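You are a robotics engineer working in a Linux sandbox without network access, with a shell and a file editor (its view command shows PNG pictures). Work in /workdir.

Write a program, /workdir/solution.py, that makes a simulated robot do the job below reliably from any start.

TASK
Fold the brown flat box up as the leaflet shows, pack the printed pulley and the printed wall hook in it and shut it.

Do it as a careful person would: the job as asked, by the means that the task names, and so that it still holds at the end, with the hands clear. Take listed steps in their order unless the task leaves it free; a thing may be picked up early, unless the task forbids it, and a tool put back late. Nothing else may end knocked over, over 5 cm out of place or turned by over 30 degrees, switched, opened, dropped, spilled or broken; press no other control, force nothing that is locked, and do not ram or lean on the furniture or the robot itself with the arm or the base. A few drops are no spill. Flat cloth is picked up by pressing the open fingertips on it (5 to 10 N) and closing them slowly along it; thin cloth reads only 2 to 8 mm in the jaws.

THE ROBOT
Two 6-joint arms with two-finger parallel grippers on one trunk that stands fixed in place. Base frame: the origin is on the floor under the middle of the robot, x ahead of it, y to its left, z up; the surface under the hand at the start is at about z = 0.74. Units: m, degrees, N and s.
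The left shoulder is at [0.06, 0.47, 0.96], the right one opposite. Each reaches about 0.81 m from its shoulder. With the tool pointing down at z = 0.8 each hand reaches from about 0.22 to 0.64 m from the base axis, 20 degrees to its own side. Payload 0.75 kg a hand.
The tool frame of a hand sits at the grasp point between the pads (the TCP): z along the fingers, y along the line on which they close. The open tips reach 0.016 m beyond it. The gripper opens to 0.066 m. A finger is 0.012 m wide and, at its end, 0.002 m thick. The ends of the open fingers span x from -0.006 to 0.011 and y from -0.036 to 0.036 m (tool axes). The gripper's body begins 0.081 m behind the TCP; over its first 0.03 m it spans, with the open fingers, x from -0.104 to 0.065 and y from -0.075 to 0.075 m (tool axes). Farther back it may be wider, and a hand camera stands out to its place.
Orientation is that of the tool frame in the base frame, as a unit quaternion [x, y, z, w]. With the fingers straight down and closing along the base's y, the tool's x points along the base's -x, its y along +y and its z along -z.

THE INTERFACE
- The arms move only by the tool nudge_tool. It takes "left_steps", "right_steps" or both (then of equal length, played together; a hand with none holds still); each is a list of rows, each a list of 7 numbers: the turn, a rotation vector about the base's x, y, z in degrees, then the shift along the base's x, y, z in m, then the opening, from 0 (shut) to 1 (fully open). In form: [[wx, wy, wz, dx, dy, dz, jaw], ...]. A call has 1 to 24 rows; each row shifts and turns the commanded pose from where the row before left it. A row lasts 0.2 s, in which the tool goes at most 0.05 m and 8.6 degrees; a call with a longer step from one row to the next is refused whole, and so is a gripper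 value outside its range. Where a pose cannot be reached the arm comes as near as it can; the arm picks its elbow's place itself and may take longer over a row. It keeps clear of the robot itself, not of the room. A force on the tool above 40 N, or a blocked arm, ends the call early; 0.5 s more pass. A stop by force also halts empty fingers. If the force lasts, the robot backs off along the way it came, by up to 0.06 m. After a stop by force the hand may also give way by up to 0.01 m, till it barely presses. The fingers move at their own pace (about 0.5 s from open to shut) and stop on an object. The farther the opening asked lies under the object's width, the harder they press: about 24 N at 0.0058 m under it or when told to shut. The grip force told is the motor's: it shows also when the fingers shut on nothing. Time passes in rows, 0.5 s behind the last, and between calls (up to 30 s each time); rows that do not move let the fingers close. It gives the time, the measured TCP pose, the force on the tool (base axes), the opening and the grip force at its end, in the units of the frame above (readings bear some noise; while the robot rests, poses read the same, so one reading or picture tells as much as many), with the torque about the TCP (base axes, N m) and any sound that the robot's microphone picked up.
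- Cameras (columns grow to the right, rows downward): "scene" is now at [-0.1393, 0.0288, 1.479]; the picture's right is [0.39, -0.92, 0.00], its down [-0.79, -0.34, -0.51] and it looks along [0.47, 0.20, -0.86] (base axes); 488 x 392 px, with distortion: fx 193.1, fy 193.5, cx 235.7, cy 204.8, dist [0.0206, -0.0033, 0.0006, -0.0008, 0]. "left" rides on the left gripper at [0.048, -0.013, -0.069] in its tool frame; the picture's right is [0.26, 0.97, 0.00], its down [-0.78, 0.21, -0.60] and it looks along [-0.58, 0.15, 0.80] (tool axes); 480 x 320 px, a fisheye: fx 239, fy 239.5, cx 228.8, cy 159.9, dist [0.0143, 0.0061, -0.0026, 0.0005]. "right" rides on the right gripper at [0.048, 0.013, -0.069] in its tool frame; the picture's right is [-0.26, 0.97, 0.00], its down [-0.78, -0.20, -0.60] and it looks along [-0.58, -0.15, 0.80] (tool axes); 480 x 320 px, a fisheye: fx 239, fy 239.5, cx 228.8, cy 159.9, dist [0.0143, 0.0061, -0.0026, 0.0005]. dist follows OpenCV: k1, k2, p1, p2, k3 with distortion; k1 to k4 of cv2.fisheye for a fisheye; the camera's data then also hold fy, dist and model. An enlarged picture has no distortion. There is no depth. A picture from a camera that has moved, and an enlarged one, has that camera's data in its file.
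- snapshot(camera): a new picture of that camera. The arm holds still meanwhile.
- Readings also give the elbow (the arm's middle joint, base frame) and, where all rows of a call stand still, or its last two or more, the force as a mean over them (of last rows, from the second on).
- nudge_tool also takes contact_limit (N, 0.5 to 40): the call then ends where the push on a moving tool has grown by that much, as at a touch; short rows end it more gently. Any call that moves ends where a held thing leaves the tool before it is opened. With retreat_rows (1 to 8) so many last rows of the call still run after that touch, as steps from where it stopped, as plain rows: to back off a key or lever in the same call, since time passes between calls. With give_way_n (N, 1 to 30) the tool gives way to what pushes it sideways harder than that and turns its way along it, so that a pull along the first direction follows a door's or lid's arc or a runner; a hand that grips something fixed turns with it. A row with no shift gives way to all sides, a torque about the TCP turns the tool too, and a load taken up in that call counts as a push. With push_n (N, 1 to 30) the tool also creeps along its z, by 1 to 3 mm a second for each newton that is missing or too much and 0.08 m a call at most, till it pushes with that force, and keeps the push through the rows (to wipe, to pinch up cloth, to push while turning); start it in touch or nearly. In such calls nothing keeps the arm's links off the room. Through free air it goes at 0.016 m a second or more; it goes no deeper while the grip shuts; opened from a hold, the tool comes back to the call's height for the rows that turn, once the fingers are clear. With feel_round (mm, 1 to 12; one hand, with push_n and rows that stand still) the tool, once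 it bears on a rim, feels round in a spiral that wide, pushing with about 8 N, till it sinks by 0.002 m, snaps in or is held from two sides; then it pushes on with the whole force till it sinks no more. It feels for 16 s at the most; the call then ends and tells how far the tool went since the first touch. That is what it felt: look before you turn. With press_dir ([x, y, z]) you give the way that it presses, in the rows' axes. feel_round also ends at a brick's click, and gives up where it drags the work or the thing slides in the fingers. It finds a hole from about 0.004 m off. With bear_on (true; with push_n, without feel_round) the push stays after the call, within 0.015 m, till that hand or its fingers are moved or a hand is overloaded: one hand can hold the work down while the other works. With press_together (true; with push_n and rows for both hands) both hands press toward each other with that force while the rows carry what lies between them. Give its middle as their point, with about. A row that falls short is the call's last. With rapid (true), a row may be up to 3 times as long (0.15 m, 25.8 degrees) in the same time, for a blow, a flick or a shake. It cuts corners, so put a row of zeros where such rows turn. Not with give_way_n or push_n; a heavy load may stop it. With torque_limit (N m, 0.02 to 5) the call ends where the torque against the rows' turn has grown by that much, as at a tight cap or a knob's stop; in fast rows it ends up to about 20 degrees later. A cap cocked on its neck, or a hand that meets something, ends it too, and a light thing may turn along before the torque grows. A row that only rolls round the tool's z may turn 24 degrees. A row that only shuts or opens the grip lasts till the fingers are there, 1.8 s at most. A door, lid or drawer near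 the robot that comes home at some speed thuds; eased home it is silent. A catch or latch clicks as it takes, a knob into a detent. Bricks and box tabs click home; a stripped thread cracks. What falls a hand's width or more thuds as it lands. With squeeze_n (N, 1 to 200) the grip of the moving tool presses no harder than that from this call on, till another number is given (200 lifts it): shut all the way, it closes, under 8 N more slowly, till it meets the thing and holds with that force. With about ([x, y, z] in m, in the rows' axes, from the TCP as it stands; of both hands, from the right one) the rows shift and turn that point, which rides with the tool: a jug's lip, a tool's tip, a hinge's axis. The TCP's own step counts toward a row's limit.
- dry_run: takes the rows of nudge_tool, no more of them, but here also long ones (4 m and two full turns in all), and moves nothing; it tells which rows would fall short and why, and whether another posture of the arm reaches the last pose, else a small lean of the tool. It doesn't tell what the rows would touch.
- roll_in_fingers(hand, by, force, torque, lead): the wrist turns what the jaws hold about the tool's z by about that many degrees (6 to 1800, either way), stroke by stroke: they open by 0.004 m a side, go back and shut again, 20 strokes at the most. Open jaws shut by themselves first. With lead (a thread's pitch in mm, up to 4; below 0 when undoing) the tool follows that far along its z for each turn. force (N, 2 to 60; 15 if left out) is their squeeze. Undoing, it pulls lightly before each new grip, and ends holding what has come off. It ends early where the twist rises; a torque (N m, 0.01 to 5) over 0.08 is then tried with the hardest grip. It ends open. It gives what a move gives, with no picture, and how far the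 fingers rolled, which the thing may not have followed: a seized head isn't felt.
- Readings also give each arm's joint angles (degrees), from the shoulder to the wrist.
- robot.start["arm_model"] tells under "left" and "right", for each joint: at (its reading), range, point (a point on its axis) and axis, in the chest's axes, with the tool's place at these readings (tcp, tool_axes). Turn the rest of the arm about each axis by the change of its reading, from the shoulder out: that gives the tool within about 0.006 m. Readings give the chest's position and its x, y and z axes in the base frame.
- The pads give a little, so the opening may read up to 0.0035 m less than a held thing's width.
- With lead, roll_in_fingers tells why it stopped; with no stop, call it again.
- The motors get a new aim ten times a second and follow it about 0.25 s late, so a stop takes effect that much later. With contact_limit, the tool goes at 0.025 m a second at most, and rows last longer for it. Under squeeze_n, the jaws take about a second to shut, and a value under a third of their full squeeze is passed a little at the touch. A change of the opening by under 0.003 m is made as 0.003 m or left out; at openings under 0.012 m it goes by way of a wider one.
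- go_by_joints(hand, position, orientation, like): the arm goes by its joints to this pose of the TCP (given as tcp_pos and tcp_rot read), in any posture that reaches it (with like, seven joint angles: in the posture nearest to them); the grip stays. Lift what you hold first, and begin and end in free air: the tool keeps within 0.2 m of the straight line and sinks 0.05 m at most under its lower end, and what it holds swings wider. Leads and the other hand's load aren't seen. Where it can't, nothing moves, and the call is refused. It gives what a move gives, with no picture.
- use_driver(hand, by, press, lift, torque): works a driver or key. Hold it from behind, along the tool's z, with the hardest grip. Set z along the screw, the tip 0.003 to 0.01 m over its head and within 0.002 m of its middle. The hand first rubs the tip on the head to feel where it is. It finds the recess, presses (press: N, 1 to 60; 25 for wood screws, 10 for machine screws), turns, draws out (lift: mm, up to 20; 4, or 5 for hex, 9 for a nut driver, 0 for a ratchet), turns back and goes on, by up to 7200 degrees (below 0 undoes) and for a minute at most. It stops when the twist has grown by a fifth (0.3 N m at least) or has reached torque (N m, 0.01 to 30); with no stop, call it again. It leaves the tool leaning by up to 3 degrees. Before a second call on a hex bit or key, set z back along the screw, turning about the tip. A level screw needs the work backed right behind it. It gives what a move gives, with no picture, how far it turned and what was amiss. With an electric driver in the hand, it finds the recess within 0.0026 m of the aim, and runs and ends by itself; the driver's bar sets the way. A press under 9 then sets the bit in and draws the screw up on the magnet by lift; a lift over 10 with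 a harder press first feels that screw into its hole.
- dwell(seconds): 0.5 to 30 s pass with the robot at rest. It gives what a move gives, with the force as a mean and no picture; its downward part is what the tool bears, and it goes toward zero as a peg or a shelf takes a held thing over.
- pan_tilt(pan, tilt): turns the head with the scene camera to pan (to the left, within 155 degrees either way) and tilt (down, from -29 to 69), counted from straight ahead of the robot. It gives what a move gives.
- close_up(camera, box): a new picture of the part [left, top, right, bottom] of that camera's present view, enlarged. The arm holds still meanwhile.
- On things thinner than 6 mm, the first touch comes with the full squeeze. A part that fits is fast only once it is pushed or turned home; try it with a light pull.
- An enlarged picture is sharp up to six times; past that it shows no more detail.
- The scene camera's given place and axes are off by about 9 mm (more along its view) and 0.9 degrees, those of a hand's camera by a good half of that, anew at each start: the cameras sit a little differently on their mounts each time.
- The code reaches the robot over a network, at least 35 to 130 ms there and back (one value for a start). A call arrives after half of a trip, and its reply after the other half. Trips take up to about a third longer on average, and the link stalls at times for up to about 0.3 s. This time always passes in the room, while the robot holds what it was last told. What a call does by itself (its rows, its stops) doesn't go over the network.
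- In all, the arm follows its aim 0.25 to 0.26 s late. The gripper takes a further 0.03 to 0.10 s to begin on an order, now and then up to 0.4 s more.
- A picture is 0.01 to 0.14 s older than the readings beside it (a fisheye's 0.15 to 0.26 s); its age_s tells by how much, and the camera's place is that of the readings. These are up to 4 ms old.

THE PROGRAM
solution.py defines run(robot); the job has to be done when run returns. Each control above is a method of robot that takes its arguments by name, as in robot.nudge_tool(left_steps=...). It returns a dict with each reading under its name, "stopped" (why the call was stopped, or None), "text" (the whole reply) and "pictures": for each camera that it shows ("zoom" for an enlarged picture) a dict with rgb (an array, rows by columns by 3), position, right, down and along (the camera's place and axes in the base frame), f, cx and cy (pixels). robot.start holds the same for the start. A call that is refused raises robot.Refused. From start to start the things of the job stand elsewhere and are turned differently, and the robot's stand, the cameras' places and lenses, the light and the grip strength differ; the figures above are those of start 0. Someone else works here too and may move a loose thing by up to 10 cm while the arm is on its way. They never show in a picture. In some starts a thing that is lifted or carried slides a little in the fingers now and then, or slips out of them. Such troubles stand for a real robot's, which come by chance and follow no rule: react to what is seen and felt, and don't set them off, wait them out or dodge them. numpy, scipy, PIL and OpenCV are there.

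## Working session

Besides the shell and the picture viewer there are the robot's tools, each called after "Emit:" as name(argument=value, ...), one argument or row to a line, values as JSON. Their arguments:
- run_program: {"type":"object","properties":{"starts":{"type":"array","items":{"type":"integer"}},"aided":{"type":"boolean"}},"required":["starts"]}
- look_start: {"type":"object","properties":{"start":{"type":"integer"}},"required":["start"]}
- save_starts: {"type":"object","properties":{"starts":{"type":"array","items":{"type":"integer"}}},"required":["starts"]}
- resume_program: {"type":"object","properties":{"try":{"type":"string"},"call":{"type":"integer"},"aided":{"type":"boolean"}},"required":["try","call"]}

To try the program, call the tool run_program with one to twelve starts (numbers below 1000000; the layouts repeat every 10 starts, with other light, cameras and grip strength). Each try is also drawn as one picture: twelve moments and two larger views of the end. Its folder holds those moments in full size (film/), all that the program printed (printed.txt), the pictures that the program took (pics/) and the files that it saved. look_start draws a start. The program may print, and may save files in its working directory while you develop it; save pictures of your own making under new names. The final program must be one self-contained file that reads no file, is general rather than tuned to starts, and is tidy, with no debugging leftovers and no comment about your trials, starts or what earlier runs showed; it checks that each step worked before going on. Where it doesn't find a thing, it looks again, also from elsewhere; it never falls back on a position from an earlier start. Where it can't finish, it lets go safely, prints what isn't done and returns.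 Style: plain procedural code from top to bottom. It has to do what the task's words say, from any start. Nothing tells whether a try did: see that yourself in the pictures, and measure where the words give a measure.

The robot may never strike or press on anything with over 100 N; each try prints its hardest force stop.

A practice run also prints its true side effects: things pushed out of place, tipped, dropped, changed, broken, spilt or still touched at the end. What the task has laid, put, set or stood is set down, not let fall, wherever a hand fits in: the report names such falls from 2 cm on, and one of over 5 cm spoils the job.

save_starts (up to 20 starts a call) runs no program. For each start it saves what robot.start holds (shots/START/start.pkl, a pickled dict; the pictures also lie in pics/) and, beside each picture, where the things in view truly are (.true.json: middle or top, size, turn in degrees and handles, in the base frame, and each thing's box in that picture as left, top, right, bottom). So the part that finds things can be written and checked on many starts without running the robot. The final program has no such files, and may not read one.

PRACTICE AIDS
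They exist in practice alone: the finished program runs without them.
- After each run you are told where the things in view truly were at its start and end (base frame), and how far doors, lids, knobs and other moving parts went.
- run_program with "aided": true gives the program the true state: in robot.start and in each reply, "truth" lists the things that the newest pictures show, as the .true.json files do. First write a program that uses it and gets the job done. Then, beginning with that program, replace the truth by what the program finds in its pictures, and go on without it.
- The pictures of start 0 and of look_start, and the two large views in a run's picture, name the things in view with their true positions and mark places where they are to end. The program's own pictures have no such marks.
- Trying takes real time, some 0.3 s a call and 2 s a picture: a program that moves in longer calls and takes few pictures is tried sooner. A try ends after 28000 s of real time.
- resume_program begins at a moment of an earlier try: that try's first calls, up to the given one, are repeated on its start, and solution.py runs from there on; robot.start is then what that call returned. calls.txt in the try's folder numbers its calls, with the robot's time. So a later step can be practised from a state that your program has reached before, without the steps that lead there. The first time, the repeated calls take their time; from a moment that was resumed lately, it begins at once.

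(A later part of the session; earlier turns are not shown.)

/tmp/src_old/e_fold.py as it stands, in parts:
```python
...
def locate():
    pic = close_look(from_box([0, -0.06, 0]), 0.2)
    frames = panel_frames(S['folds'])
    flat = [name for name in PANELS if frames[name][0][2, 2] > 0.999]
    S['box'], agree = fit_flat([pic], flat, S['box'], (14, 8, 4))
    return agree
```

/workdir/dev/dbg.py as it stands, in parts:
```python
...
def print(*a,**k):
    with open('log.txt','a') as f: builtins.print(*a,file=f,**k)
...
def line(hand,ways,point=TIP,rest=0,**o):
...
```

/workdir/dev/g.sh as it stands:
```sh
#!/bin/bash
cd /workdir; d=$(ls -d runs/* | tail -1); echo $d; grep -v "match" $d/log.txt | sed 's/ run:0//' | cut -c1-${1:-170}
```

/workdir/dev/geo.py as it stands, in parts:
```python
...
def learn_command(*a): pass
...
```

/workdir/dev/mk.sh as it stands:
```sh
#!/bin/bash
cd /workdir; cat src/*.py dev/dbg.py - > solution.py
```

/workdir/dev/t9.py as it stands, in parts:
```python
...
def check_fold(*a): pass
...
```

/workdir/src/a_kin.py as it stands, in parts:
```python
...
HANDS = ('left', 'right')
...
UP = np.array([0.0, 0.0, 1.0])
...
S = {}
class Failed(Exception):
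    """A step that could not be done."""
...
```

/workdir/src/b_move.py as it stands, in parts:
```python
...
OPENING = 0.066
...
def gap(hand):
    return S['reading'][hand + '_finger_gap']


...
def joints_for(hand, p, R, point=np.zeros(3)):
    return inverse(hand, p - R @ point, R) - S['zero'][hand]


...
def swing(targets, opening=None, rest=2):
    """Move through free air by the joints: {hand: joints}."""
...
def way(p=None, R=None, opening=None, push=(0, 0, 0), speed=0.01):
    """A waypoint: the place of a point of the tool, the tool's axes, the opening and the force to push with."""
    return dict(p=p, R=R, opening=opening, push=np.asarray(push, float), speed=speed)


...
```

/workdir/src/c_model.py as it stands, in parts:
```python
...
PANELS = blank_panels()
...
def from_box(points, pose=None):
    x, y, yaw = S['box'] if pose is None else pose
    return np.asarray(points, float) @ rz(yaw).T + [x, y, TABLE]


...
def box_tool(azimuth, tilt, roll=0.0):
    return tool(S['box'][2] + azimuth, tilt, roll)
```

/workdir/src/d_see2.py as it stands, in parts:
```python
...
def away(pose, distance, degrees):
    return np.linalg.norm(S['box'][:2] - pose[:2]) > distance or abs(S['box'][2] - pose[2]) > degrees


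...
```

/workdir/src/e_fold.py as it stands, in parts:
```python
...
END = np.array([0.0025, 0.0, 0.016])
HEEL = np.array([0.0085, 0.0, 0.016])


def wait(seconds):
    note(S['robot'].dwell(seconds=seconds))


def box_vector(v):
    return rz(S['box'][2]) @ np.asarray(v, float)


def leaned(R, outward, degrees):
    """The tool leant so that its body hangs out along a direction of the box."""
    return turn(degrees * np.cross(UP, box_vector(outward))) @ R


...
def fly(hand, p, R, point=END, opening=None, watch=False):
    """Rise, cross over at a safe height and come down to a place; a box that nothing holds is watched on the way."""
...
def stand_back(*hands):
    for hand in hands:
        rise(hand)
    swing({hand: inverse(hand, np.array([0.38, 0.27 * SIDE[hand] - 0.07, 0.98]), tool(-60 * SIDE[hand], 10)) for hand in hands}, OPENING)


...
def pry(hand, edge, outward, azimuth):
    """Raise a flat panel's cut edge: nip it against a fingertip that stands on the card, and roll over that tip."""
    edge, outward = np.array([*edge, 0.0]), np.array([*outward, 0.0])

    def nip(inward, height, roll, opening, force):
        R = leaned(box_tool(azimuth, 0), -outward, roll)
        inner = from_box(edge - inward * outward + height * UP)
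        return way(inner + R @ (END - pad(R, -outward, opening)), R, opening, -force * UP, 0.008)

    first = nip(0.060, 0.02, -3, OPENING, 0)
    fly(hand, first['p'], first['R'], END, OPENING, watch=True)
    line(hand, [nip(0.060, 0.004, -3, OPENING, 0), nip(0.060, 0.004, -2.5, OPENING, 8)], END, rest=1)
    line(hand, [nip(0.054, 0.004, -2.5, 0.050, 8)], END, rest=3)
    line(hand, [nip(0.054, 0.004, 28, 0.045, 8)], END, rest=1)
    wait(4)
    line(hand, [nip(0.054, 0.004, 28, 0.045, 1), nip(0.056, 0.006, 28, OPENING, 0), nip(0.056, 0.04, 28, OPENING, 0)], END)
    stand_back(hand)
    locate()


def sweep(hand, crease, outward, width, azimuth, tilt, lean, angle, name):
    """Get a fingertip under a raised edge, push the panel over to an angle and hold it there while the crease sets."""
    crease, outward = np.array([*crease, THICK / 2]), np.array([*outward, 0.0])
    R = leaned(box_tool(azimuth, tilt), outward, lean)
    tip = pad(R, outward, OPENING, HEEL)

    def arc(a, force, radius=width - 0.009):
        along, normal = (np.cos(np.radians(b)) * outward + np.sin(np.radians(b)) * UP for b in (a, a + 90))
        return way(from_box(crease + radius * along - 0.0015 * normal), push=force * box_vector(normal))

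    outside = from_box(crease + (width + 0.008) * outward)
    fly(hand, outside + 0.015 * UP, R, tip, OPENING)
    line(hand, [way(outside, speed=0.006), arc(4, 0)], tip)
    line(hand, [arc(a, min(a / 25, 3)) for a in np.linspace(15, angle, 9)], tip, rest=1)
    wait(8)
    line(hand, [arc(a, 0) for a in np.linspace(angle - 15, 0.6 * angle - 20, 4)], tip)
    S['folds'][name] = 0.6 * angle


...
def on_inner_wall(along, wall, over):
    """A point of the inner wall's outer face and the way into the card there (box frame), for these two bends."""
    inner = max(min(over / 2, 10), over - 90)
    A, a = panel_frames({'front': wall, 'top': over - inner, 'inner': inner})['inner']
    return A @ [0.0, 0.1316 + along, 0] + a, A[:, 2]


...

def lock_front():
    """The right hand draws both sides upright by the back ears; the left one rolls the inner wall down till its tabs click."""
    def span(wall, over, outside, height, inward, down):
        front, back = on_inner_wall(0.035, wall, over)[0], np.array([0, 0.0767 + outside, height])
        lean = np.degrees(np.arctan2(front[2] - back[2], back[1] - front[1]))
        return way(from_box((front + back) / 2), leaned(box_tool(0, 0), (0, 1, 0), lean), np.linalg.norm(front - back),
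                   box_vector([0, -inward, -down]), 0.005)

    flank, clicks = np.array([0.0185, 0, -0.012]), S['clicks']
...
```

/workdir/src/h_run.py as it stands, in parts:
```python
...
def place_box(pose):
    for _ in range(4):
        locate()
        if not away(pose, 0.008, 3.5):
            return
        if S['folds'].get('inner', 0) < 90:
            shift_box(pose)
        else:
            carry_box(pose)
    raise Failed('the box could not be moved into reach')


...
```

Emit:
resume_program(
  try="046_start6",
  call=136,
  aided=true,
)

```text
start 6: the program ran to its end; ended at 473 s after 128 calls; force stops 0; side effects: none; picture: runs/048_start6/film.png
truly, at the start (base frame, m): brown flat box middle [0.434, 0.014, 0.741], turned 170.0 degrees; printed pulley middle [0.653, 0.134, 0.749], turned 99.0 degrees; brown flat box inside top [0.434, 0.012, 0.743], turned 170.0 degrees; printed wall hook middle [0.566, -0.216, 0.749], turned -100.0 degrees; brown flat box lid middle [0.4, -0.18, 0.741], turned to 0.0 degrees (shut 90.0, open 0.0); brown flat box lid flap middle [0.384, -0.269, 0.741], turned to 0.0 degrees (shut 90.0, open 0.0); brown flat box right lid wing middle [0.306, -0.166, 0.741], turned to 0.0 degrees (shut 90.0, open 0.0); planet gear middle [0.385, 0.695, 0.752], turned 101.0 degrees; brown flat box left lid wing middle [0.494, -0.199, 0.741], turned to 0.0 degrees (shut 90.0, open 0.0); brown flat box back wall middle [0.417, -0.086, 0.741], turned to -0.0 degrees (shut 90.0, open 0.0); planet gear middle [0.41, 0.772, 0.752], turned 112.0 degrees; brown flat box right back ear middle [0.313, -0.067, 0.741], turned to 0.0 degrees (shut 90.0, open 0.0); brown flat box left back ear middle [0.521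, -0.103, 0.741], turned to 0.0 degrees (shut 90.0, open 0.0); sun gear middle [0.385, 0.535, 0.769], turned -83.0 degrees; brown flat box right side middle [0.33, 0.032, 0.741], turned to -0.0 degrees (shut 90.0, open 0.0); ring gear middle [0.56, 0.715, 0.748], turned -90.0 degrees
truly, at the end (base frame, m): brown flat box middle [0.316, -0.048, 0.741], turned 157.0 degrees; printed pulley middle [0.653, 0.134, 0.749], turned 99.0 degrees; brown flat box inside top [0.316, -0.05, 0.743], turned 157.0 degrees; printed wall hook middle [0.57, -0.218, 0.749], turned -106.0 degrees; brown flat box left side middle [0.413, -0.089, 0.747], turned to 12.2 degrees (shut 90.0, open 0.0); brown flat box left back ear middle [0.374, -0.181, 0.747], turned to 0.5 degrees (shut 90.0, open 0.0); brown flat box back wall middle [0.277, -0.141, 0.741], turned to 0.0 degrees (shut 90.0, open 0.0); brown flat box left front ear middle [0.453, 0.005, 0.747], turned to 0.1 degrees (shut 90.0, open 0.0); brown flat box left lid wing middle [0.326, -0.269, 0.742], turned to 1.2 degrees (shut 90.0, open 0.0); brown flat box lid middle [0.24, -0.229, 0.741], turned to -0.0 degrees (shut 90.0, open 0.0); brown flat box front wall middle [0.356, 0.045, 0.742], turned to 0.4 degrees (shut 90.0, open 0.0); brown flat box right side middle [0.237, -0.014, 0.765], turned to 79.2 degrees (shut 90.0, open 0.0); brown flat box right back ear middle [0.198, -0.107, 0.765], turned to -0.7 degrees (shut 90.0, open 0.0); brown flat box wall top middle [0.366, 0.07, 0.742], turned to -0.1 degrees (shut 90.0, open 0.0); brown flat box inner wall middle [0.377, 0.095, 0.742], turned to -0.1 degrees (shut 90.0, open 0.0); brown flat box right front ear middle [0.277, 0.08, 0.765], turned to -0.7 degrees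 (shut 90.0, open 0.0)
truly, parts that move: brown flat box lid turns from 90 (shut) to 0 (open) degrees: 0 at the start, -0.5 to 1 on the way, -0 at the end; brown flat box lid flap turns from 90 (shut) to 0 (open) degrees: 0 at the start, 0 to 0.3 on the way, 0.3 at the end; brown flat box right lid wing turns from 90 (shut) to 0 (open) degrees: 0 at the start, 0 to 0.2 on the way, 0.2 at the end; brown flat box left lid wing turns from 90 (shut) to 0 (open) degrees: 0 at the start, 0 to 1.2 on the way, 1.2 at the end; brown flat box back wall turns from 90 (shut) to 0 (open) degrees: -0 at the start, -0 to 2.6 on the way, 0 at the end; brown flat box right back ear turns from 90 (shut) to 0 (open) degrees: 0 at the start, -4.5 to 0.2 on the way, -0.7 at the end; brown flat box left back ear turns from 90 (shut) to 0 (open) degrees: 0 at the start, 0 to 0.6 on the way, 0.5 at the end; brown flat box right side turns from 90 (shut) to 0 (open) degrees: -0 at the start, -0 to 136.7 on the way, 79.2 at the end
```

```bash
cd /workdir; dev/g.sh
```

```text
runs/048_start6
TRIAL (-2.5, 8, 0.05, 0.045, 3, 0.054) g66/0 Fz21 z1.9 | g55/11 Fz6 z2.5 | g45/0 Fz6 z14.8 angle 1 after 1 [-7 2 1]
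TRIAL (-2.5, 13, 0.053, 0.049, 1, 0.058) g66/0 Fz26 z1.7 | g58/10 Fz12 z2.2 | g52/7 Fz14 z16.4 angle 36 after 10 [-5 -0 1]
TRIAL (-1, 13, 0.053, 0.049, 1, 0.058) g66/0 Fz27 z2.4 | g58/10 Fz12 z3.1 | g50/0 Fz12 z15.6 angle 43 after 13 [-4 1 1]
TRIAL (-4, 13, 0.053, 0.049, 1, 0.058) g65/0 Fz27 z2.4 | g54/2 Fz9 z2.4 | g47/0 Fz11 z14.9 angle 13 after 10 [-6 0 1]
TRIAL (-5.5, 13, 0.053, 0.049, 1, 0.058) g65/0 Fz29 z3.4 | g55/4 Fz10 z2.8 | g49/0 Fz10 z15.7 angle 10 after 10 [-7 -0 1]
TRIAL (0, 13, 0.053, 0.049, 1, 0.058) g66/0 Fz28 z3.1 | g59/13 Fz12 z3.6 | g52/6 Fz13 z16.0 angle 43 after 13 [-4 2 1]
TRIAL (-2.5, 17, 0.053, 0.049, 1, 0.058) g66/0 Fz32 z1.8 | g58/11 Fz17 z2.2 | g50/3 Fz18 z15.7 angle 50 after 16 [-4 1 2]
TRIAL (-1, 17, 0.053, 0.049, 1, 0.058) g66/0 Fz31 z2.3 | g57/9 Fz18 z2.7 | g52/6 Fz19 z15.8 angle 54 after 20 [-8 0 2]
TRIAL (-4, 17, 0.053, 0.049, 1, 0.058) g65/0 Fz34 z2.2 | g52/0 Fz15 z2.1 | g50/0 Fz16 z15.4 angle 20 after 20 [-7 -0 2]
TRIAL (-5.5, 17, 0.053, 0.049, 1, 0.058) g64/0 Fz38 z3.2 | g55/3 Fz15 z2.7 | g48/0 Fz20 z15.3 angle 22 after 12 [-7 -1 1]
TRIAL (-4, 8, 0.05, 0.045, 3, 0.054) g65/0 Fz22 z2.6 | g51/2 Fz4 z2.5 | g47/4 Fz17 z15.0 angle 44 after 12 [-5 0 1]
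TRIAL (-1, 8, 0.05, 0.045, 3, 0.054) g66/0 Fz18 z2.9 | g53/8 Fz8 z3.3 | g47/2 Fz18 z15.1 angle 44 after 12 [-11 -0 1]
```

```bash
cd /workdir; python3 - <<'EOF'
p='/workdir/src/e_fold.py'; s=open(p).read()
def rep(a,b):
    global s
    assert a in s,a
    s=s.replace(a,b)
i=s.index("    first = nip(0.060, 0.02, -3, OPENING, 0)"); j=s.index("def sweep")
s=s[:i]+'''    for roll in (-2, -1, -3):
        first = nip(0.060, 0.02, roll, OPENING, 0)
        fly(hand, first['p'], first['R'], END, OPENING, watch=True)
        line(hand, [nip(0.060, 0.004, roll, OPENING, 0), nip(0.060, 0.004, roll, OPENING, 14)], END, rest=1)
        line(hand, [nip(0.058, 0.004, roll, 0.053, 14), nip(0.058, 0.004, roll, 0.053, 14), nip(0.058, 0.004, 28, 0.049, 14)], END)
        nipped = S['reading'][hand + '_grasp_force'] > 1.5
        wait(4)
        line(hand, [nip(0.057, 0.004, 28, 0.049, 0), nip(0.057, 0.008, 28, 0.056, 0), nip(0.057, 0.04, 28, 0.056, 0)], END)
        stand_back(hand)
        locate()
        if nipped:
            return


'''+s[j:]
i=s.index("def lock_front")
s=s[:i]+'''def roll_inner_wall():
    """With one finger outside the front wall, the other rolls the inner wall over the ears and squeezes it flat."""
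    def span(wall, over, outside, height, inward, down):
        front, back = on_inner_wall(0.035, wall, over)[0], np.array([0, 0.0767 + outside, height])
        lean = np.degrees(np.arctan2(front[2] - back[2], back[1] - front[1]))
        return way(from_box((front + back) / 2), leaned(box_tool(0, 0), (0, 1, 0), lean), np.linalg.norm(front - back),
                   box_vector([0, -inward, -down]), 0.005)

    def astride(width, height, down, opening):
        return way(from_box([0, 0.0785 - width / 2, height]), box_tool(0, 0), opening, -down * UP, 0.004)

    if S['folds']['top'] < 40:
        up = ((42, 34, 0.092, 0.050, 0, 0), (56, 40, 0.068, 0.054, 0.3, 0), (70, 45, 0.044, 0.055, 0.8, 0))
        over = ((88, 52, 0.018, 0.048, 1.2, 1), (90, 70, 0.010, 0.037, 1, 2))
    else:
        up = ((40, 70, 0.06, 0.032, 0, 0), (54, 80, 0.032, 0.03, 0, 0), (70, 85, 0.018, 0.03, 0.8, 0))
        over = ()
    over += ((90, 92, 0.008, 0.031, 0.5, 3), (90, 110, 0.008, 0.028, 0, 3), (90, 125, 0.007, 0.025, 0, 3), (90, 140, 0.007, 0.022, 0, 2.5))
    first = span(*up[0])
    fly('left', first['p'], first['R'], END, first['opening'])
    line('left', [span(*w) for w in up[1:]], END)
    line('right', [way(from_box([0, -0.074, 0.038]), opening=0.041, push=-9 * UP, speed=0.004)], FLANK, rest=1)
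    S['folds'].update(top=55, inner=40)
    line('left', [span(*w) for w in over] + [astride(0.036, 0.012, 1.5, 0.036), astride(0.034, 0.007, 0, 0.034)], END)
    line('left', [astride(0.024, 0.007, 0, 0.022), astride(0.016, 0.008, 0, 0.01), astride(0.01, 0.008, 0, 0)], END, rest=2)
    # The tabs scrape over the bottom; if they stick, easing the wall upward frees them.
    for lift in (2, 4, 6):
        if gap('left') > 0.012:
            line('left', [astride(0.01, 0.008, -lift, 0)], END, rest=3)
    line('left', [astride(0.01, 0.008, 8, 0)], END, rest=2)
    line('left', [astride(0.01, 0.008, 8, 0.008)], END, rest=4)
    line('left', [astride(0.01, 0.008, 2, 0.02), astride(0.01, 0.008, 0, 0.03), astride(0.01, 0.075, 0, 0.03)], END)
    learn_command('left', 0.8)


def press_ridge(offset=0.0):
    """Press the front wall's top down with both fingertips."""
    swing({'left': joints_for('left', from_box([0, 0.0705 + offset, 0.07]), box_tool(-90, 0), END)}, 0.05)
    learn_command('left', 0.8)
    line('left', [way(from_box([0, 0.0705 + offset, 0.052]), speed=0.005), way(push=-18 * UP, speed=0.005)], END, rest=10)
    line('left', [way(from_box([0, 0.0705 + offset, 0.07]))], END)


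def lock_front():
    """The right hand draws both sides upright by the back ears; the left one rolls the inner wall down till its tabs click."""
    clicks = S['clicks']
    fly('right', from_box([0, -0.077, 0.07]), box_tool(90, 60), FLANK, OPENING, watch=True)
    line('right', [way(from_box([0, -0.077, 0.049])), way(push=-5 * UP)], FLANK, rest=1)
    line('right', [way(from_box([0, -0.075, 0.043]), opening=0.054, push=-8 * UP, speed=0.004)], FLANK, rest=1)
    roll_inner_wall()
    line('right', [way(opening=0.0445, push=-8 * UP, speed=0.004)], FLANK, rest=1)
    for offset in (0, -0.003, 0.003):
        press_ridge(offset)
        if S['clicks'] > clicks:
            break
    line('right', [way(opening=0.05, push=-3 * UP, speed=0.004), way(from_box([0, -0.077, 0.07]))], FLANK)
    stand_back(*HANDS)
    if S['clicks'] == clicks:
        raise Failed('the tabs did not click')
    S['folds'].update(dict.fromkeys([name for name in PANELS if 'side' in name or 'ear' in name.split()] + ['front', 'top', 'inner'], 90))
    check_fold('front', 78, *HANDS)
'''
rep("HEEL = np.array([0.0085, 0.0, 0.016])\n","HEEL = np.array([0.0085, 0.0, 0.016])\nFLANK = np.array([0.0185, 0.0, -0.012])\n")
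open(p,'w').write(s)
p='/workdir/src/h_run.py'; s=open(p).read()
rep("away(pose, 0.008, 3.5)","away(pose, 0.01, 4)")
open(p,'w').write(s)
EOF
cat > dev/s.sh <<'EOF'
#!/bin/bash
# summary of the last N runs
cd /workdir; for d in $(ls -d runs/* | tail -${1:-1}); do echo "#### $d"; python3 - $d <<'PY'
import sys,re
out=[]
for l in open(sys.argv[1]+'/log.txt'):
    l=l.rstrip()
    if l.startswith('=='):
        m=re.match(r'== (\d+) (.*) t=(\d+)',l)
        out.append('['+m.group(1)+' '+' '.join(m.group(2).replace('fold the ','').replace(' the','').split()[:2])+']' if m else '\n'+l)
    elif re.search('Try|Stop|Not done|While|stopped|GAVE|FAILED|packed',l) and 'left the tool' not in l: out.append('\n   '+l[:150]+'\n')
    elif 'heard' in l: out.append(re.search('heard: ([^\']*)',l).group(1)[:30])
    elif re.search(r'match [23]',l): out.append(re.search(r'\{.*\}',l).group(0).split(': ')[-1][:-1])
    elif ' plan ' in l: out.append('plan:'+'/'.join(l.split()[2:5]))
    elif ' found ' in l: out.append('f'+l.split('] ')[1].split()[2])
print(' '.join(out))
PY
done
EOF
chmod +x dev/s.sh; dev/mk.sh </dev/null
```

```text
(no output)
```

Emit:
run_program(
  starts=[0,2,6],
  aided=true,
)

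```text
start 0: the program ran to its end; ended at 644 s after 379 calls; force stops 1, the hardest at 40 N; side effects: none; picture: runs/049_start0/film.png
truly, at the start (base frame, m): brown flat box middle [0.435, 0.032, 0.741], turned 151.0 degrees; printed pulley middle [0.636, 0.155, 0.749], turned 121.0 degrees; brown flat box inside top [0.434, 0.03, 0.743], turned 151.0 degrees; printed wall hook middle [0.626, -0.047, 0.749], turned -62.0 degrees; planet gear middle [0.385, 0.695, 0.752], turned 101.0 degrees; planet gear middle [0.41, 0.772, 0.752], turned 112.0 degrees; brown flat box lid middle [0.339, -0.139, 0.741], turned to -0.0 degrees (shut 90.0, open 0.0); brown flat box back wall middle [0.386, -0.056, 0.741], turned to -0.0 degrees (shut 90.0, open 0.0); brown flat box right lid wing middle [0.254, -0.095, 0.741], turned to 0.0 degrees (shut 90.0, open 0.0); brown flat box left lid wing middle [0.42, -0.189, 0.741], turned to 0.0 degrees (shut 90.0, open 0.0); brown flat box lid flap middle [0.294, -0.218, 0.741], turned to 0.0 degrees (shut 90.0, open 0.0); brown flat box right back ear middle [0.294, -0.004, 0.741], turned to 0.0 degrees (shut 90.0, open 0.0); brown flat box left back ear middle [0.478, -0.107, 0.741], turned to 0.0 degrees (shut 90.0, open 0.0); sun gear middle [0.385, 0.535, 0.769], turned -83.0 degrees; brown flat box right side middle [0.343, 0.084, 0.741], turned to -0.0 degrees (shut 90.0, open 0.0); brown flat box left side middle [0.527, -0.02, 0.741], turned to -0.0 degrees (shut 90.0, open 0.0)
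truly, at the end (base frame, m): brown flat box middle [0.406, 0.034, 0.742], turned -173.0 degrees; printed pulley middle [0.636, 0.155, 0.749], turned 121.0 degrees; brown flat box inside top [0.406, 0.032, 0.743], turned -173.0 degrees; printed wall hook middle [0.629, -0.049, 0.749], turned -64.0 degrees; brown flat box lid flap middle [0.431, -0.183, 0.874], turned to 0.6 degrees (shut 90.0, open 0.0); brown flat box wall top middle [0.398, 0.107, 0.79], turned to 88.6 degrees (shut 90.0, open 0.0); brown flat box front wall middle [0.397, 0.111, 0.766], turned to 89.4 degrees (shut 90.0, open 0.0); brown flat box inner wall middle [0.398, 0.103, 0.766], turned to 90.5 degrees (shut 90.0, open 0.0); brown flat box right lid wing middle [0.331, -0.143, 0.803], turned to 0.6 degrees (shut 90.0, open 0.0); folded teal t-shirt middle [0.392, -0.515, 0.771], turned -89.0 degrees; pin cap middle [0.375, 0.345, 0.746], turned 90.0 degrees; brown flat box right side middle [0.325, 0.025, 0.766], turned to 89.2 degrees (shut 90.0, open 0.0); brown flat box lid middle [0.425, -0.131, 0.8], turned to 54.9 degrees (shut 90.0, open 0.0); folded teal t-shirt middle [0.395, -0.511, 0.75], turned -91.0 degrees; brown flat box left side middle [0.487, 0.044, 0.766], turned to 89.2 degrees (shut 90.0, open 0.0); gear crank middle [0.445, 0.372, 0.754], turned -90.0 degrees
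truly, parts that move: brown flat box lid turns from 90 (shut) to 0 (open) degrees: -0 at the start, -0.4 to 105.1 on the way, 54.9 at the end; brown flat box back wall turns from 90 (shut) to 0 (open) degrees: -0 at the start, -1.1 to 12.6 on the way, -0.3 at the end; brown flat box right lid wing turns from 90 (shut) to 0 (open) degrees: 0 at the start, 0 to 0.7 on the way, 0.6 at the end; brown flat box left lid wing turns from 90 (shut) to 0 (open) degrees: 0 at the start, 0 to 0.7 on the way, 0.5 at the end; brown flat box lid flap turns from 90 (shut) to 0 (open) degrees: 0 at the start, 0 to 0.6 on the way, 0.6 at the end; brown flat box right back ear turns from 90 (shut) to 0 (open) degrees: 0 at the start, -1.6 to 129 on the way, 75.6 at the end; brown flat box left back ear turns from 90 (shut) to 0 (open) degrees: 0 at the start, -0.8 to 130.4 on the way, 75.3 at the end; brown flat box right side turns from 90 (shut) to 0 (open) degrees: -0 at the start, -0 to 131.7 on the way, 89.2 at the end

start 2: the program ran to its end; ended at 13 s after 12 calls; force stops 0; side effects: none; picture: runs/049_start2/film.png
truly, at the start (base frame, m): brown flat box middle [0.472, -0.099, 0.741], turned -171.0 degrees; printed pulley middle [0.596, 0.175, 0.749], turned 124.0 degrees; brown flat box inside top [0.472, -0.101, 0.743], turned -171.0 degrees; printed wall hook middle [0.665, -0.156, 0.749], turned -58.0 degrees; brown flat box right front ear middle [0.352, -0.014, 0.741], turned to -0.0 degrees (shut 90.0, open 0.0); brown flat box inner wall middle [0.448, 0.054, 0.741], turned to 0.0 degrees (shut 90.0, open 0.0); brown flat box wall top middle [0.452, 0.028, 0.741], turned to 0.0 degrees (shut 90.0, open 0.0); brown flat box front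 wall middle [0.457, 0.0, 0.741], turned to -0.0 degrees (shut 90.0, open 0.0); brown flat box right back ear middle [0.384, -0.215, 0.741], turned to 0.0 degrees (shut 90.0, open 0.0); brown flat box right side middle [0.368, -0.116, 0.741], turned to -0.0 degrees (shut 90.0, open 0.0); brown flat box right lid wing middle [0.409, -0.311, 0.741], turned to 0.0 degrees (shut 90.0, open 0.0); brown flat box back wall middle [0.488, -0.199, 0.741], turned to -0.0 degrees (shut 90.0, open 0.0); brown flat box left front ear middle [0.561, 0.019, 0.741], turned to -0.0 degrees (shut 90.0, open 0.0); pin cap middle [0.375, 0.345, 0.746], turned 90.0 degrees; brown flat box lid middle [0.503, -0.293, 0.741], turned to 0.0 degrees (shut 90.0, open 0.0); gear crank middle [0.445, 0.372, 0.754], turned -90.0 degrees
truly, at the end (base frame, m): brown flat box middle [0.472, -0.099, 0.741], turned -171.0 degrees; printed pulley middle [0.596, 0.175, 0.749], turned 124.0 degrees; brown flat box inside top [0.472, -0.101, 0.743], turned -171.0 degrees; printed wall hook middle [0.665, -0.156, 0.749], turned -58.0 degrees; brown flat box right lid wing middle [0.409, -0.311, 0.741], turned to 0.0 degrees (shut 90.0, open 0.0); brown flat box right back ear middle [0.384, -0.215, 0.741], turned to 0.0 degrees (shut 90.0, open 0.0); brown flat box lid middle [0.503, -0.293, 0.741], turned to 0.0 degrees (shut 90.0, open 0.0); pin cap middle [0.375, 0.345, 0.746], turned 90.0 degrees; folded teal t-shirt middle [0.392, -0.515, 0.771], turned -89.0 degrees; brown flat box lid flap middle [0.517, -0.383, 0.741], turned to 0.0 degrees (shut 90.0, open 0.0); folded teal t-shirt middle [0.395, -0.511, 0.75], turned -91.0 degrees; brown flat box inner wall middle [0.448, 0.054, 0.741],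 turned to 0.0 degrees (shut 90.0, open 0.0); gear crank middle [0.445, 0.372, 0.754], turned -90.0 degrees; brown flat box back wall middle [0.488, -0.199, 0.741], turned to -0.0 degrees (shut 90.0, open 0.0); brown flat box wall top middle [0.452, 0.028, 0.741], turned to 0.0 degrees (shut 90.0, open 0.0); pin cap middle [0.375, 0.4, 0.746], turned 90.0 degrees
truly, parts that move: brown flat box right front ear turns from 90 (shut) to 0 (open) degrees: -0 at the start, -0 to -0 on the way, -0 at the end; brown flat box inner wall turns from 90 (shut) to 0 (open) degrees: 0 at the start, 0 to 0 on the way, 0 at the end; brown flat box wall top turns from 90 (shut) to 0 (open) degrees: 0 at the start, 0 to 0 on the way, 0 at the end; brown flat box front wall turns from 90 (shut) to 0 (open) degrees: -0 at the start, -0 to -0 on the way, -0 at the end; brown flat box right back ear turns from 90 (shut) to 0 (open) degrees: 0 at the start, 0 to 0 on the way, 0 at the end; brown flat box right side turns from 90 (shut) to 0 (open) degrees: -0 at the start, -0 to -0 on the way, -0 at the end; brown flat box right lid wing turns from 90 (shut) to 0 (open) degrees: 0 at the start, 0 to 0 on the way, 0 at the end; brown flat box back wall turns from 90 (shut) to 0 (open) degrees: -0 at the start, -0 to -0 on the way, -0 at the end

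start 6: the program ran to its end; ended at 639 s after 384 calls; force stops 2, the hardest at 40 N; side effects: none; picture: runs/049_start6/film.png
truly, at the start (base frame, m): brown flat box middle [0.434, 0.014, 0.741], turned 170.0 degrees; printed pulley middle [0.653, 0.134, 0.749], turned 99.0 degrees; brown flat box inside top [0.434, 0.012, 0.743], turned 170.0 degrees; printed wall hook middle [0.566, -0.216, 0.749], turned -100.0 degrees; brown flat box lid middle [0.4, -0.18, 0.741], turned to 0.0 degrees (shut 90.0, open 0.0); brown flat box lid flap middle [0.384, -0.269, 0.741], turned to 0.0 degrees (shut 90.0, open 0.0); brown flat box right lid wing middle [0.306, -0.166, 0.741], turned to 0.0 degrees (shut 90.0, open 0.0); planet gear middle [0.385, 0.695, 0.752], turned 101.0 degrees; brown flat box left lid wing middle [0.494, -0.199, 0.741], turned to 0.0 degrees (shut 90.0, open 0.0); brown flat box back wall middle [0.417, -0.086, 0.741], turned to -0.0 degrees (shut 90.0, open 0.0); planet gear middle [0.41, 0.772, 0.752], turned 112.0 degrees; brown flat box right back ear middle [0.313, -0.067, 0.741], turned to 0.0 degrees (shut 90.0, open 0.0); brown flat box left back ear middle [0.521, -0.103, 0.741], turned to 0.0 degrees (shut 90.0, open 0.0); sun gear middle [0.385, 0.535, 0.769], turned -83.0 degrees; brown flat box right side middle [0.33, 0.032, 0.741], turned to -0.0 degrees (shut 90.0, open 0.0); ring gear middle [0.56, 0.715, 0.748], turned -90.0 degrees
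truly, at the end (base frame, m): brown flat box middle [0.404, 0.025, 0.742], turned -174.0 degrees; printed pulley middle [0.653, 0.134, 0.749], turned 99.0 degrees; brown flat box inside top [0.405, 0.023, 0.743], turned -174.0 degrees; printed wall hook middle [0.567, -0.216, 0.749], turned -101.0 degrees; brown flat box lid flap middle [0.426, -0.185, 0.879], turned to 0.5 degrees (shut 90.0, open 0.0); brown flat box wall top middle [0.397, 0.098, 0.79], turned to 89.6 degrees (shut 90.0, open 0.0); brown flat box front wall middle [0.397, 0.101, 0.766], turned to 89.4 degrees (shut 90.0, open 0.0); brown flat box inner wall middle [0.397, 0.094, 0.766], turned to 89.6 degrees (shut 90.0, open 0.0); brown flat box right lid wing middle [0.326, -0.148, 0.805], turned to 0.6 degrees (shut 90.0, open 0.0); folded teal t-shirt middle [0.392, -0.515, 0.771], turned -89.0 degrees; pin cap middle [0.375, 0.345, 0.746], turned 90.0 degrees; brown flat box lid middle [0.421, -0.137, 0.802], turned to 57.8 degrees (shut 90.0, open 0.0); folded teal t-shirt middle [0.395, -0.511, 0.75], turned -91.0 degrees; brown flat box right side middle [0.323, 0.017, 0.766], turned to 89.9 degrees (shut 90.0, open 0.0); brown flat box left side middle [0.486, 0.033, 0.766], turned to 89.3 degrees (shut 90.0, open 0.0); gear crank middle [0.445, 0.372, 0.754], turned -90.0 degrees
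truly, parts that move: brown flat box lid turns from 90 (shut) to 0 (open) degrees: 0 at the start, -0.4 to 108.9 on the way, 57.8 at the end; brown flat box lid flap turns from 90 (shut) to 0 (open) degrees: 0 at the start, 0 to 0.6 on the way, 0.5 at the end; brown flat box right lid wing turns from 90 (shut) to 0 (open) degrees: 0 at the start, 0 to 0.8 on the way, 0.6 at the end; brown flat box left lid wing turns from 90 (shut) to 0 (open) degrees: 0 at the start, 0 to 0.4 on the way, 0.3 at the end; brown flat box back wall turns from 90 (shut) to 0 (open) degrees: -0 at the start, -1.2 to 6.8 on the way, -0 at the end; brown flat box right back ear turns from 90 (shut) to 0 (open) degrees: 0 at the start, -3.6 to 128.5 on the way, 69.4 at the end; brown flat box left back ear turns from 90 (shut) to 0 (open) degrees: 0 at the start, -1.3 to 129.2 on the way, 64.2 at the end; brown flat box right side turns from 90 (shut) to 0 (open) degrees: -0 at the start, -0 to 136.3 on the way, 89.9 at the end
```

```bash
cd /workdir; dev/s.sh 3
```

```text
#### runs/049_start0
[40 near side] 165 [118 far side] 81 [164 back ears] [187 front ears] [242 front wall] 
      ! 249 ['stopped in row 7 (left hand): the force on the tool passed its limit at 40 N (the readings']
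 
   Trying to fold the front wall up: a move was stopped: stopped in row 7 (left hand): the force on the tool passed its limit at 40 N (the readings are f
 54 [284 lock front] click, click 92 [329 back wall] 40 [353 near wing] 
   Trying to fold the near wing in: the box was not found.
 
   Trying to fold the near wing in: the box was not found.
 
   Trying to fold the near wing in: the box was not found.
 
   Trying to fold the near wing in: the box was not found.
 
   Not done: fold the near wing in, fold the far wing in, fold the flap in, pack the pulley, pack the wall hook, shut the lid.
 
== end 379 t=644 box [3 8 2] 7/0 sN=89 sF=89 fN=90 fF=90 bN=76 bF=75 F=89 T=89 I=90 L=55
#### runs/049_start2

   Stopping: the flat box was not found.
 
   Not done: fold the near side up, fold the far side up, fold the back ears in, fold the front ears in, fold the front wall up, lock the front wall, fol
 
== end 12 t=13 box [-27 -4 1] 0/0
#### runs/049_start6
[40 near side] 
      ! 63 ['stopped in row 8 (right hand): the force on the tool passed its limit at 40 N (the reading']
 
   Trying to fold the near side up: a move was stopped: stopped in row 8 (right hand): the force on the tool passed its limit at 40 N (the readings are f
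 96 [113 far side] 
      ! 146 ['stopped in row 8 (right hand): the force on the tool passed its limit at 40 N (the reading']
 
   Trying to fold the far side up: a move was stopped: stopped in row 8 (right hand): the force on the tool passed its limit at 40 N (the readings are fr
 79 [180 back ears] [203 front ears] [258 front wall] 52 [289 lock front] click, click 92 [334 back wall] 40 [358 near wing] 
   Trying to fold the near wing in: the box was not found.
 
   Trying to fold the near wing in: the box was not found.
 
   Trying to fold the near wing in: the box was not found.
 
   Trying to fold the near wing in: the box was not found.
 
   Not done: fold the near wing in, fold the far wing in, fold the flap in, pack the pulley, pack the wall hook, shut the lid.
 
== end 384 t=639 box [4 0 2] 6/0 sN=90 sF=89 fN=90 fF=90 bN=69 bF=64 F=89 T=90 I=90 L=58
```

```bash
cd /workdir; wc -l src/*.py; ls runs | tail -12; cat dev/mk.sh; cat src/f_lid.py
```

```text
   98 src/a_kin.py
  153 src/b_move.py
   84 src/c_model.py
  302 src/d_see.py
  181 src/d_see2.py
  297 src/e_fold.py
  166 src/f_lid.py
  148 src/g_pack.py
   67 src/h_run.py
 1496 total
040_start6
041_start6
042_start6
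043_start6
044_start6
045_start6
046_start6
047_start6
048_start6
049_start0
049_start2
049_start6
#!/bin/bash
cd /workdir; cat src/*.py dev/dbg.py - > solution.py


# ---------------------------------------------------------------- the back wall, the wings and the flap

# Tool axes in the flat blank: fingers along the lid toward the bottom, one on each face of the card.
ALONG_LID = np.array([[-1.0, 0, 0], [0, 0, 1], [0, 1, 0]])


def at_panel(name, folds, point, R, opening=None, tipped=0.0, **options):
    """A waypoint that rides with a panel; the box may be tipped over its front edge."""
    A, a = panel_frames(folds)[name]
    T, edge = rx(-tipped), np.array([0, 0.078, 0])
    return way(from_box(T @ (A @ point + a - edge) + edge), rz(S['box'][2]) @ T @ A @ R, opening, **options)


def on_front_wall(tipped=0.0, height=0.02, **options):
    return at_panel('bottom', {}, [0, 0.0735, height], tool(0, 0), tipped=tipped, **options)


def take_front_wall():
    if not pinching('left'):
        above = on_front_wall(height=0.065)
        fly('left', above['p'], above['R'], END, 0.04, watch=True)
        line('left', [on_front_wall()], END)
        line('left', [way(opening=0)], END, rest=2)
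        check_pinch('left', 'front wall')
        line('left', [way(push=-5 * UP)], END)


def leave_front_wall():
    if pinching('left'):
        line('left', [way(opening=0.04), way(aimed_at('left') + 0.05 * UP)], END)
        stand_back('left')


def carry_box(pose):
    """Slide the box by its front wall."""
    take_front_wall()
    start, ways = S['box'], []
    for t in np.linspace(0.25, 1, 4):
        S['box'] = start + t * (np.array(pose) - start)
        ways.append(on_front_wall(speed=0.01))
    line('left', ways + [way(push=-5 * UP)], END, rest=2)


def raise_back():
    """Tip the box so that a finger gets under the lid, and swing the back wall up by it."""
    def under(back, tipped=0.0, depth=0.07, clear=0.0, **options):
        R = rx(0.28 * back) @ ALONG_LID
        tip = np.array([0, depth - 0.308, -clear])
        return at_panel('lid', {'back': back}, tip + R[:, 1] * OPENING / 2, R, OPENING, tipped, **options)

    take_front_wall()
    line('left', [on_front_wall(t, speed=0.005) for t in (5, 10, 15)], END)
    first = under(0, 15, -0.02, 0.025)
    fly('right', first['p'], first['R'], END, OPENING)
    line('right', [under(0, 15, clear=0.025), under(0, 15)], END)
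    together({'left': [on_front_wall(t, speed=0.003) for t in (10, 5, 0)] + [way(push=-6 * UP)],
              'right': [under(b, t, speed=0.004) for b, t in ((12, 10), (24, 5), (36, 0))]}, END)
    line('right', [under(b, speed=0.006) for b in range(44, 101, 8)], END)
    wait(6)
    line('right', [under(b) for b in range(92, 51, -8)] + [under(48, clear=0.01), under(48, 0, -0.02, 0.01)], END)
    S['folds'].update(back=42)
    stand_back('right')
    check_fold('back', 30, 'right')


def fold_wing(s):
    """Turn a wing in by its faces, so far that it springs back to about a right angle."""
    name = ('far' if s > 0 else 'near') + ' wing'

    def grip(angle, slant=60, out=0.0, opening=None):
        R = rz(s * slant) @ ALONG_LID @ rz(90 - 90 * s)
        return at_panel(name, {**S['folds'], name: angle}, [s * 0.097, -0.222, THICK / 2] - out * R[:, 2], R, opening)

    start = S['folds'].get(name, 0)
    first = grip(start, 25, 0.05)
    take_front_wall()
    fly('right', first['p'], first['R'], END, 0.036)
    line('right', [grip(start, 25), grip(start, 25, opening=0)], END, rest=2)
    check_pinch('right', name)
    line('right', [grip(a, 25) for a in np.linspace(start, 70, 7)] + [grip(70, 25, opening=0.016)], END)
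    line('right', [grip(70), grip(70, opening=0)], END, rest=2)
    check_pinch('right', name)
    line('right', [grip(a) for a in (80, 90, 100, 110, 120, 128, 135, 141, 147)], END, rest=1)
    wait(12)
    line('right', [grip(a) for a in (135, 120, 105, 90)] + [grip(86, opening=0.03), grip(86, out=0.04)], END)
    S['folds'][name] = 86
    stand_back('right')
    check_fold(name, 70, 'right')


def fold_flap():
    R = rz(-10) @ ALONG_LID

    def grip(angle, out=0.0, opening=None):
        return at_panel('flap', {**S['folds'], 'flap': angle}, [0, -0.288, THICK / 2] - out * R[:, 2], R, opening)

    start = S['folds'].get('flap', 0)
    first = grip(start, 0.04)
    take_front_wall()
    fly('right', first['p'], first['R'], END, OPENING)
    line('right', [grip(start), grip(start, opening=0)], END, rest=2)
    check_pinch('right', 'flap')
    line('right', [grip(a) for a in np.linspace(start + 10, 98, 9)], END)
    wait(8)
    line('right', [grip(a) for a in (85, 72, 60)] + [grip(56, opening=0.04), grip(56, 0.04)], END)
    S['folds'].update(flap=56)
    stand_back('right')
    check_fold('flap', 38, 'right')


def lower_lid():
    """With the left hand on the front wall, the right one pushes the lid over near its hinge till the wings are inside."""
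    def behind(back, lid, along, tilt, force=0.0, clear=0.0):
        R = leaned(box_tool(0, 0), (0, -1, 0), tilt)
        A, a = panel_frames({'back': back, 'lid': lid})['lid']
        tip = from_box(A @ [0, -0.1247 - along, -clear] + a)
        return way(tip - 0.032 * R[:, 1], R, 0.06, force * box_vector(A[:, 2]), 0.008)

    R = box_tool(-90, 55, 180)
    fly('left', from_box([0, 0.075, 0.07]), R, heel(R), OPENING, watch=True)
    line('left', [way(from_box([0, 0.075, 0.051])), way(push=-7 * UP)], heel(R), rest=1)
    first = behind(40, 0, 0.125, 60, clear=0.025)
    fly('right', first['p'], first['R'], END, first['opening'])
    line('right', [behind(*w) for w in ((42, 0, 0.125, 60), (55, 0, 0.11, 58, 0.3), (68, 0, 0.09, 55, 0.6), (80, 0, 0.07, 52, 1),
                                        (90, 0, 0.052, 50, 1.3), (90, 15, 0.05, 48, 2.5), (90, 30, 0.05, 46, 2.5))], END)
    line('right', [behind(90, 42, 0.05, 44, 2.5), behind(90, 52, 0.05, 42, 3), behind(90, 62, 0.05, 40, 3)], END, rest=1)
    line('left', [way(from_box([0, 0.075, 0.053])), way(from_box([0, 0.13, 0.06]))], heel(R))


def tuck_flap():
    """One finger of the left hand bears the lid down while the other bends the flap in behind the front wall."""
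    def straddle(lid, flap, force=0.0, above=0.0, down=1.0):
        frames = panel_frames({'back': 89, 'lid': lid, 'flap': flap})
        top, front = (frames[name][0] @ [0, y, 0] + frames[name][1] for name, y in (('lid', -0.2376), ('flap', -0.2946)))
        lean = np.degrees(np.arctan2(top[2] - front[2], front[1] - top[1]))
        return way(from_box((top + front) / 2 + above * UP), leaned(box_tool(0, 0), (0, 1, 0), lean), np.linalg.norm(top - front),
                   box_vector([0, -force, -down]), 0.005)

    def on_top(lid, lean, down):
        R = leaned(box_tool(0, 0), (0, 1, 0), lean)
        top = on_panel('lid', [0, -0.2376, 0], {'back': 90, 'lid': lid})
        return way(top + 0.03 * R[:, 1], R, 0.06, -down * UP, 0.005)

    first = straddle(62, 54, 0, 0.03, 0)
    fly('left', first['p'], first['R'], END, first['opening'])
    line('left', [straddle(62, 54, 0, 0, 0), straddle(66, 58, 0.3)], END, rest=1)
    line('left', [straddle(66, 70, 1.5), straddle(67, 85, 3), straddle(69, 103, 4.5)], END, rest=1)
    line('left', [straddle(74, 103, 4), straddle(78, 100, 3.5)], END, rest=1)
    line('left', [on_top(80, 20, 1.5), on_top(90, 0, 3)], END, rest=1)
    line('left', [on_top(90, 0, 5)], END, rest=1)
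    stand_back('right')
    wait(10)
    line('left', [on_top(90, 0, 0), on_top(80, 0, 0)], END)
    stand_back('left')


def shut_lid():
    leave_front_wall()
    lower_lid()
    tuck_flap()
    S['folds'].update(back=90, lid=90, flap=90)
    wait(5)
    check_fold('lid', 84, *HANDS)
    check_fold('flap', 70, *HANDS)
```

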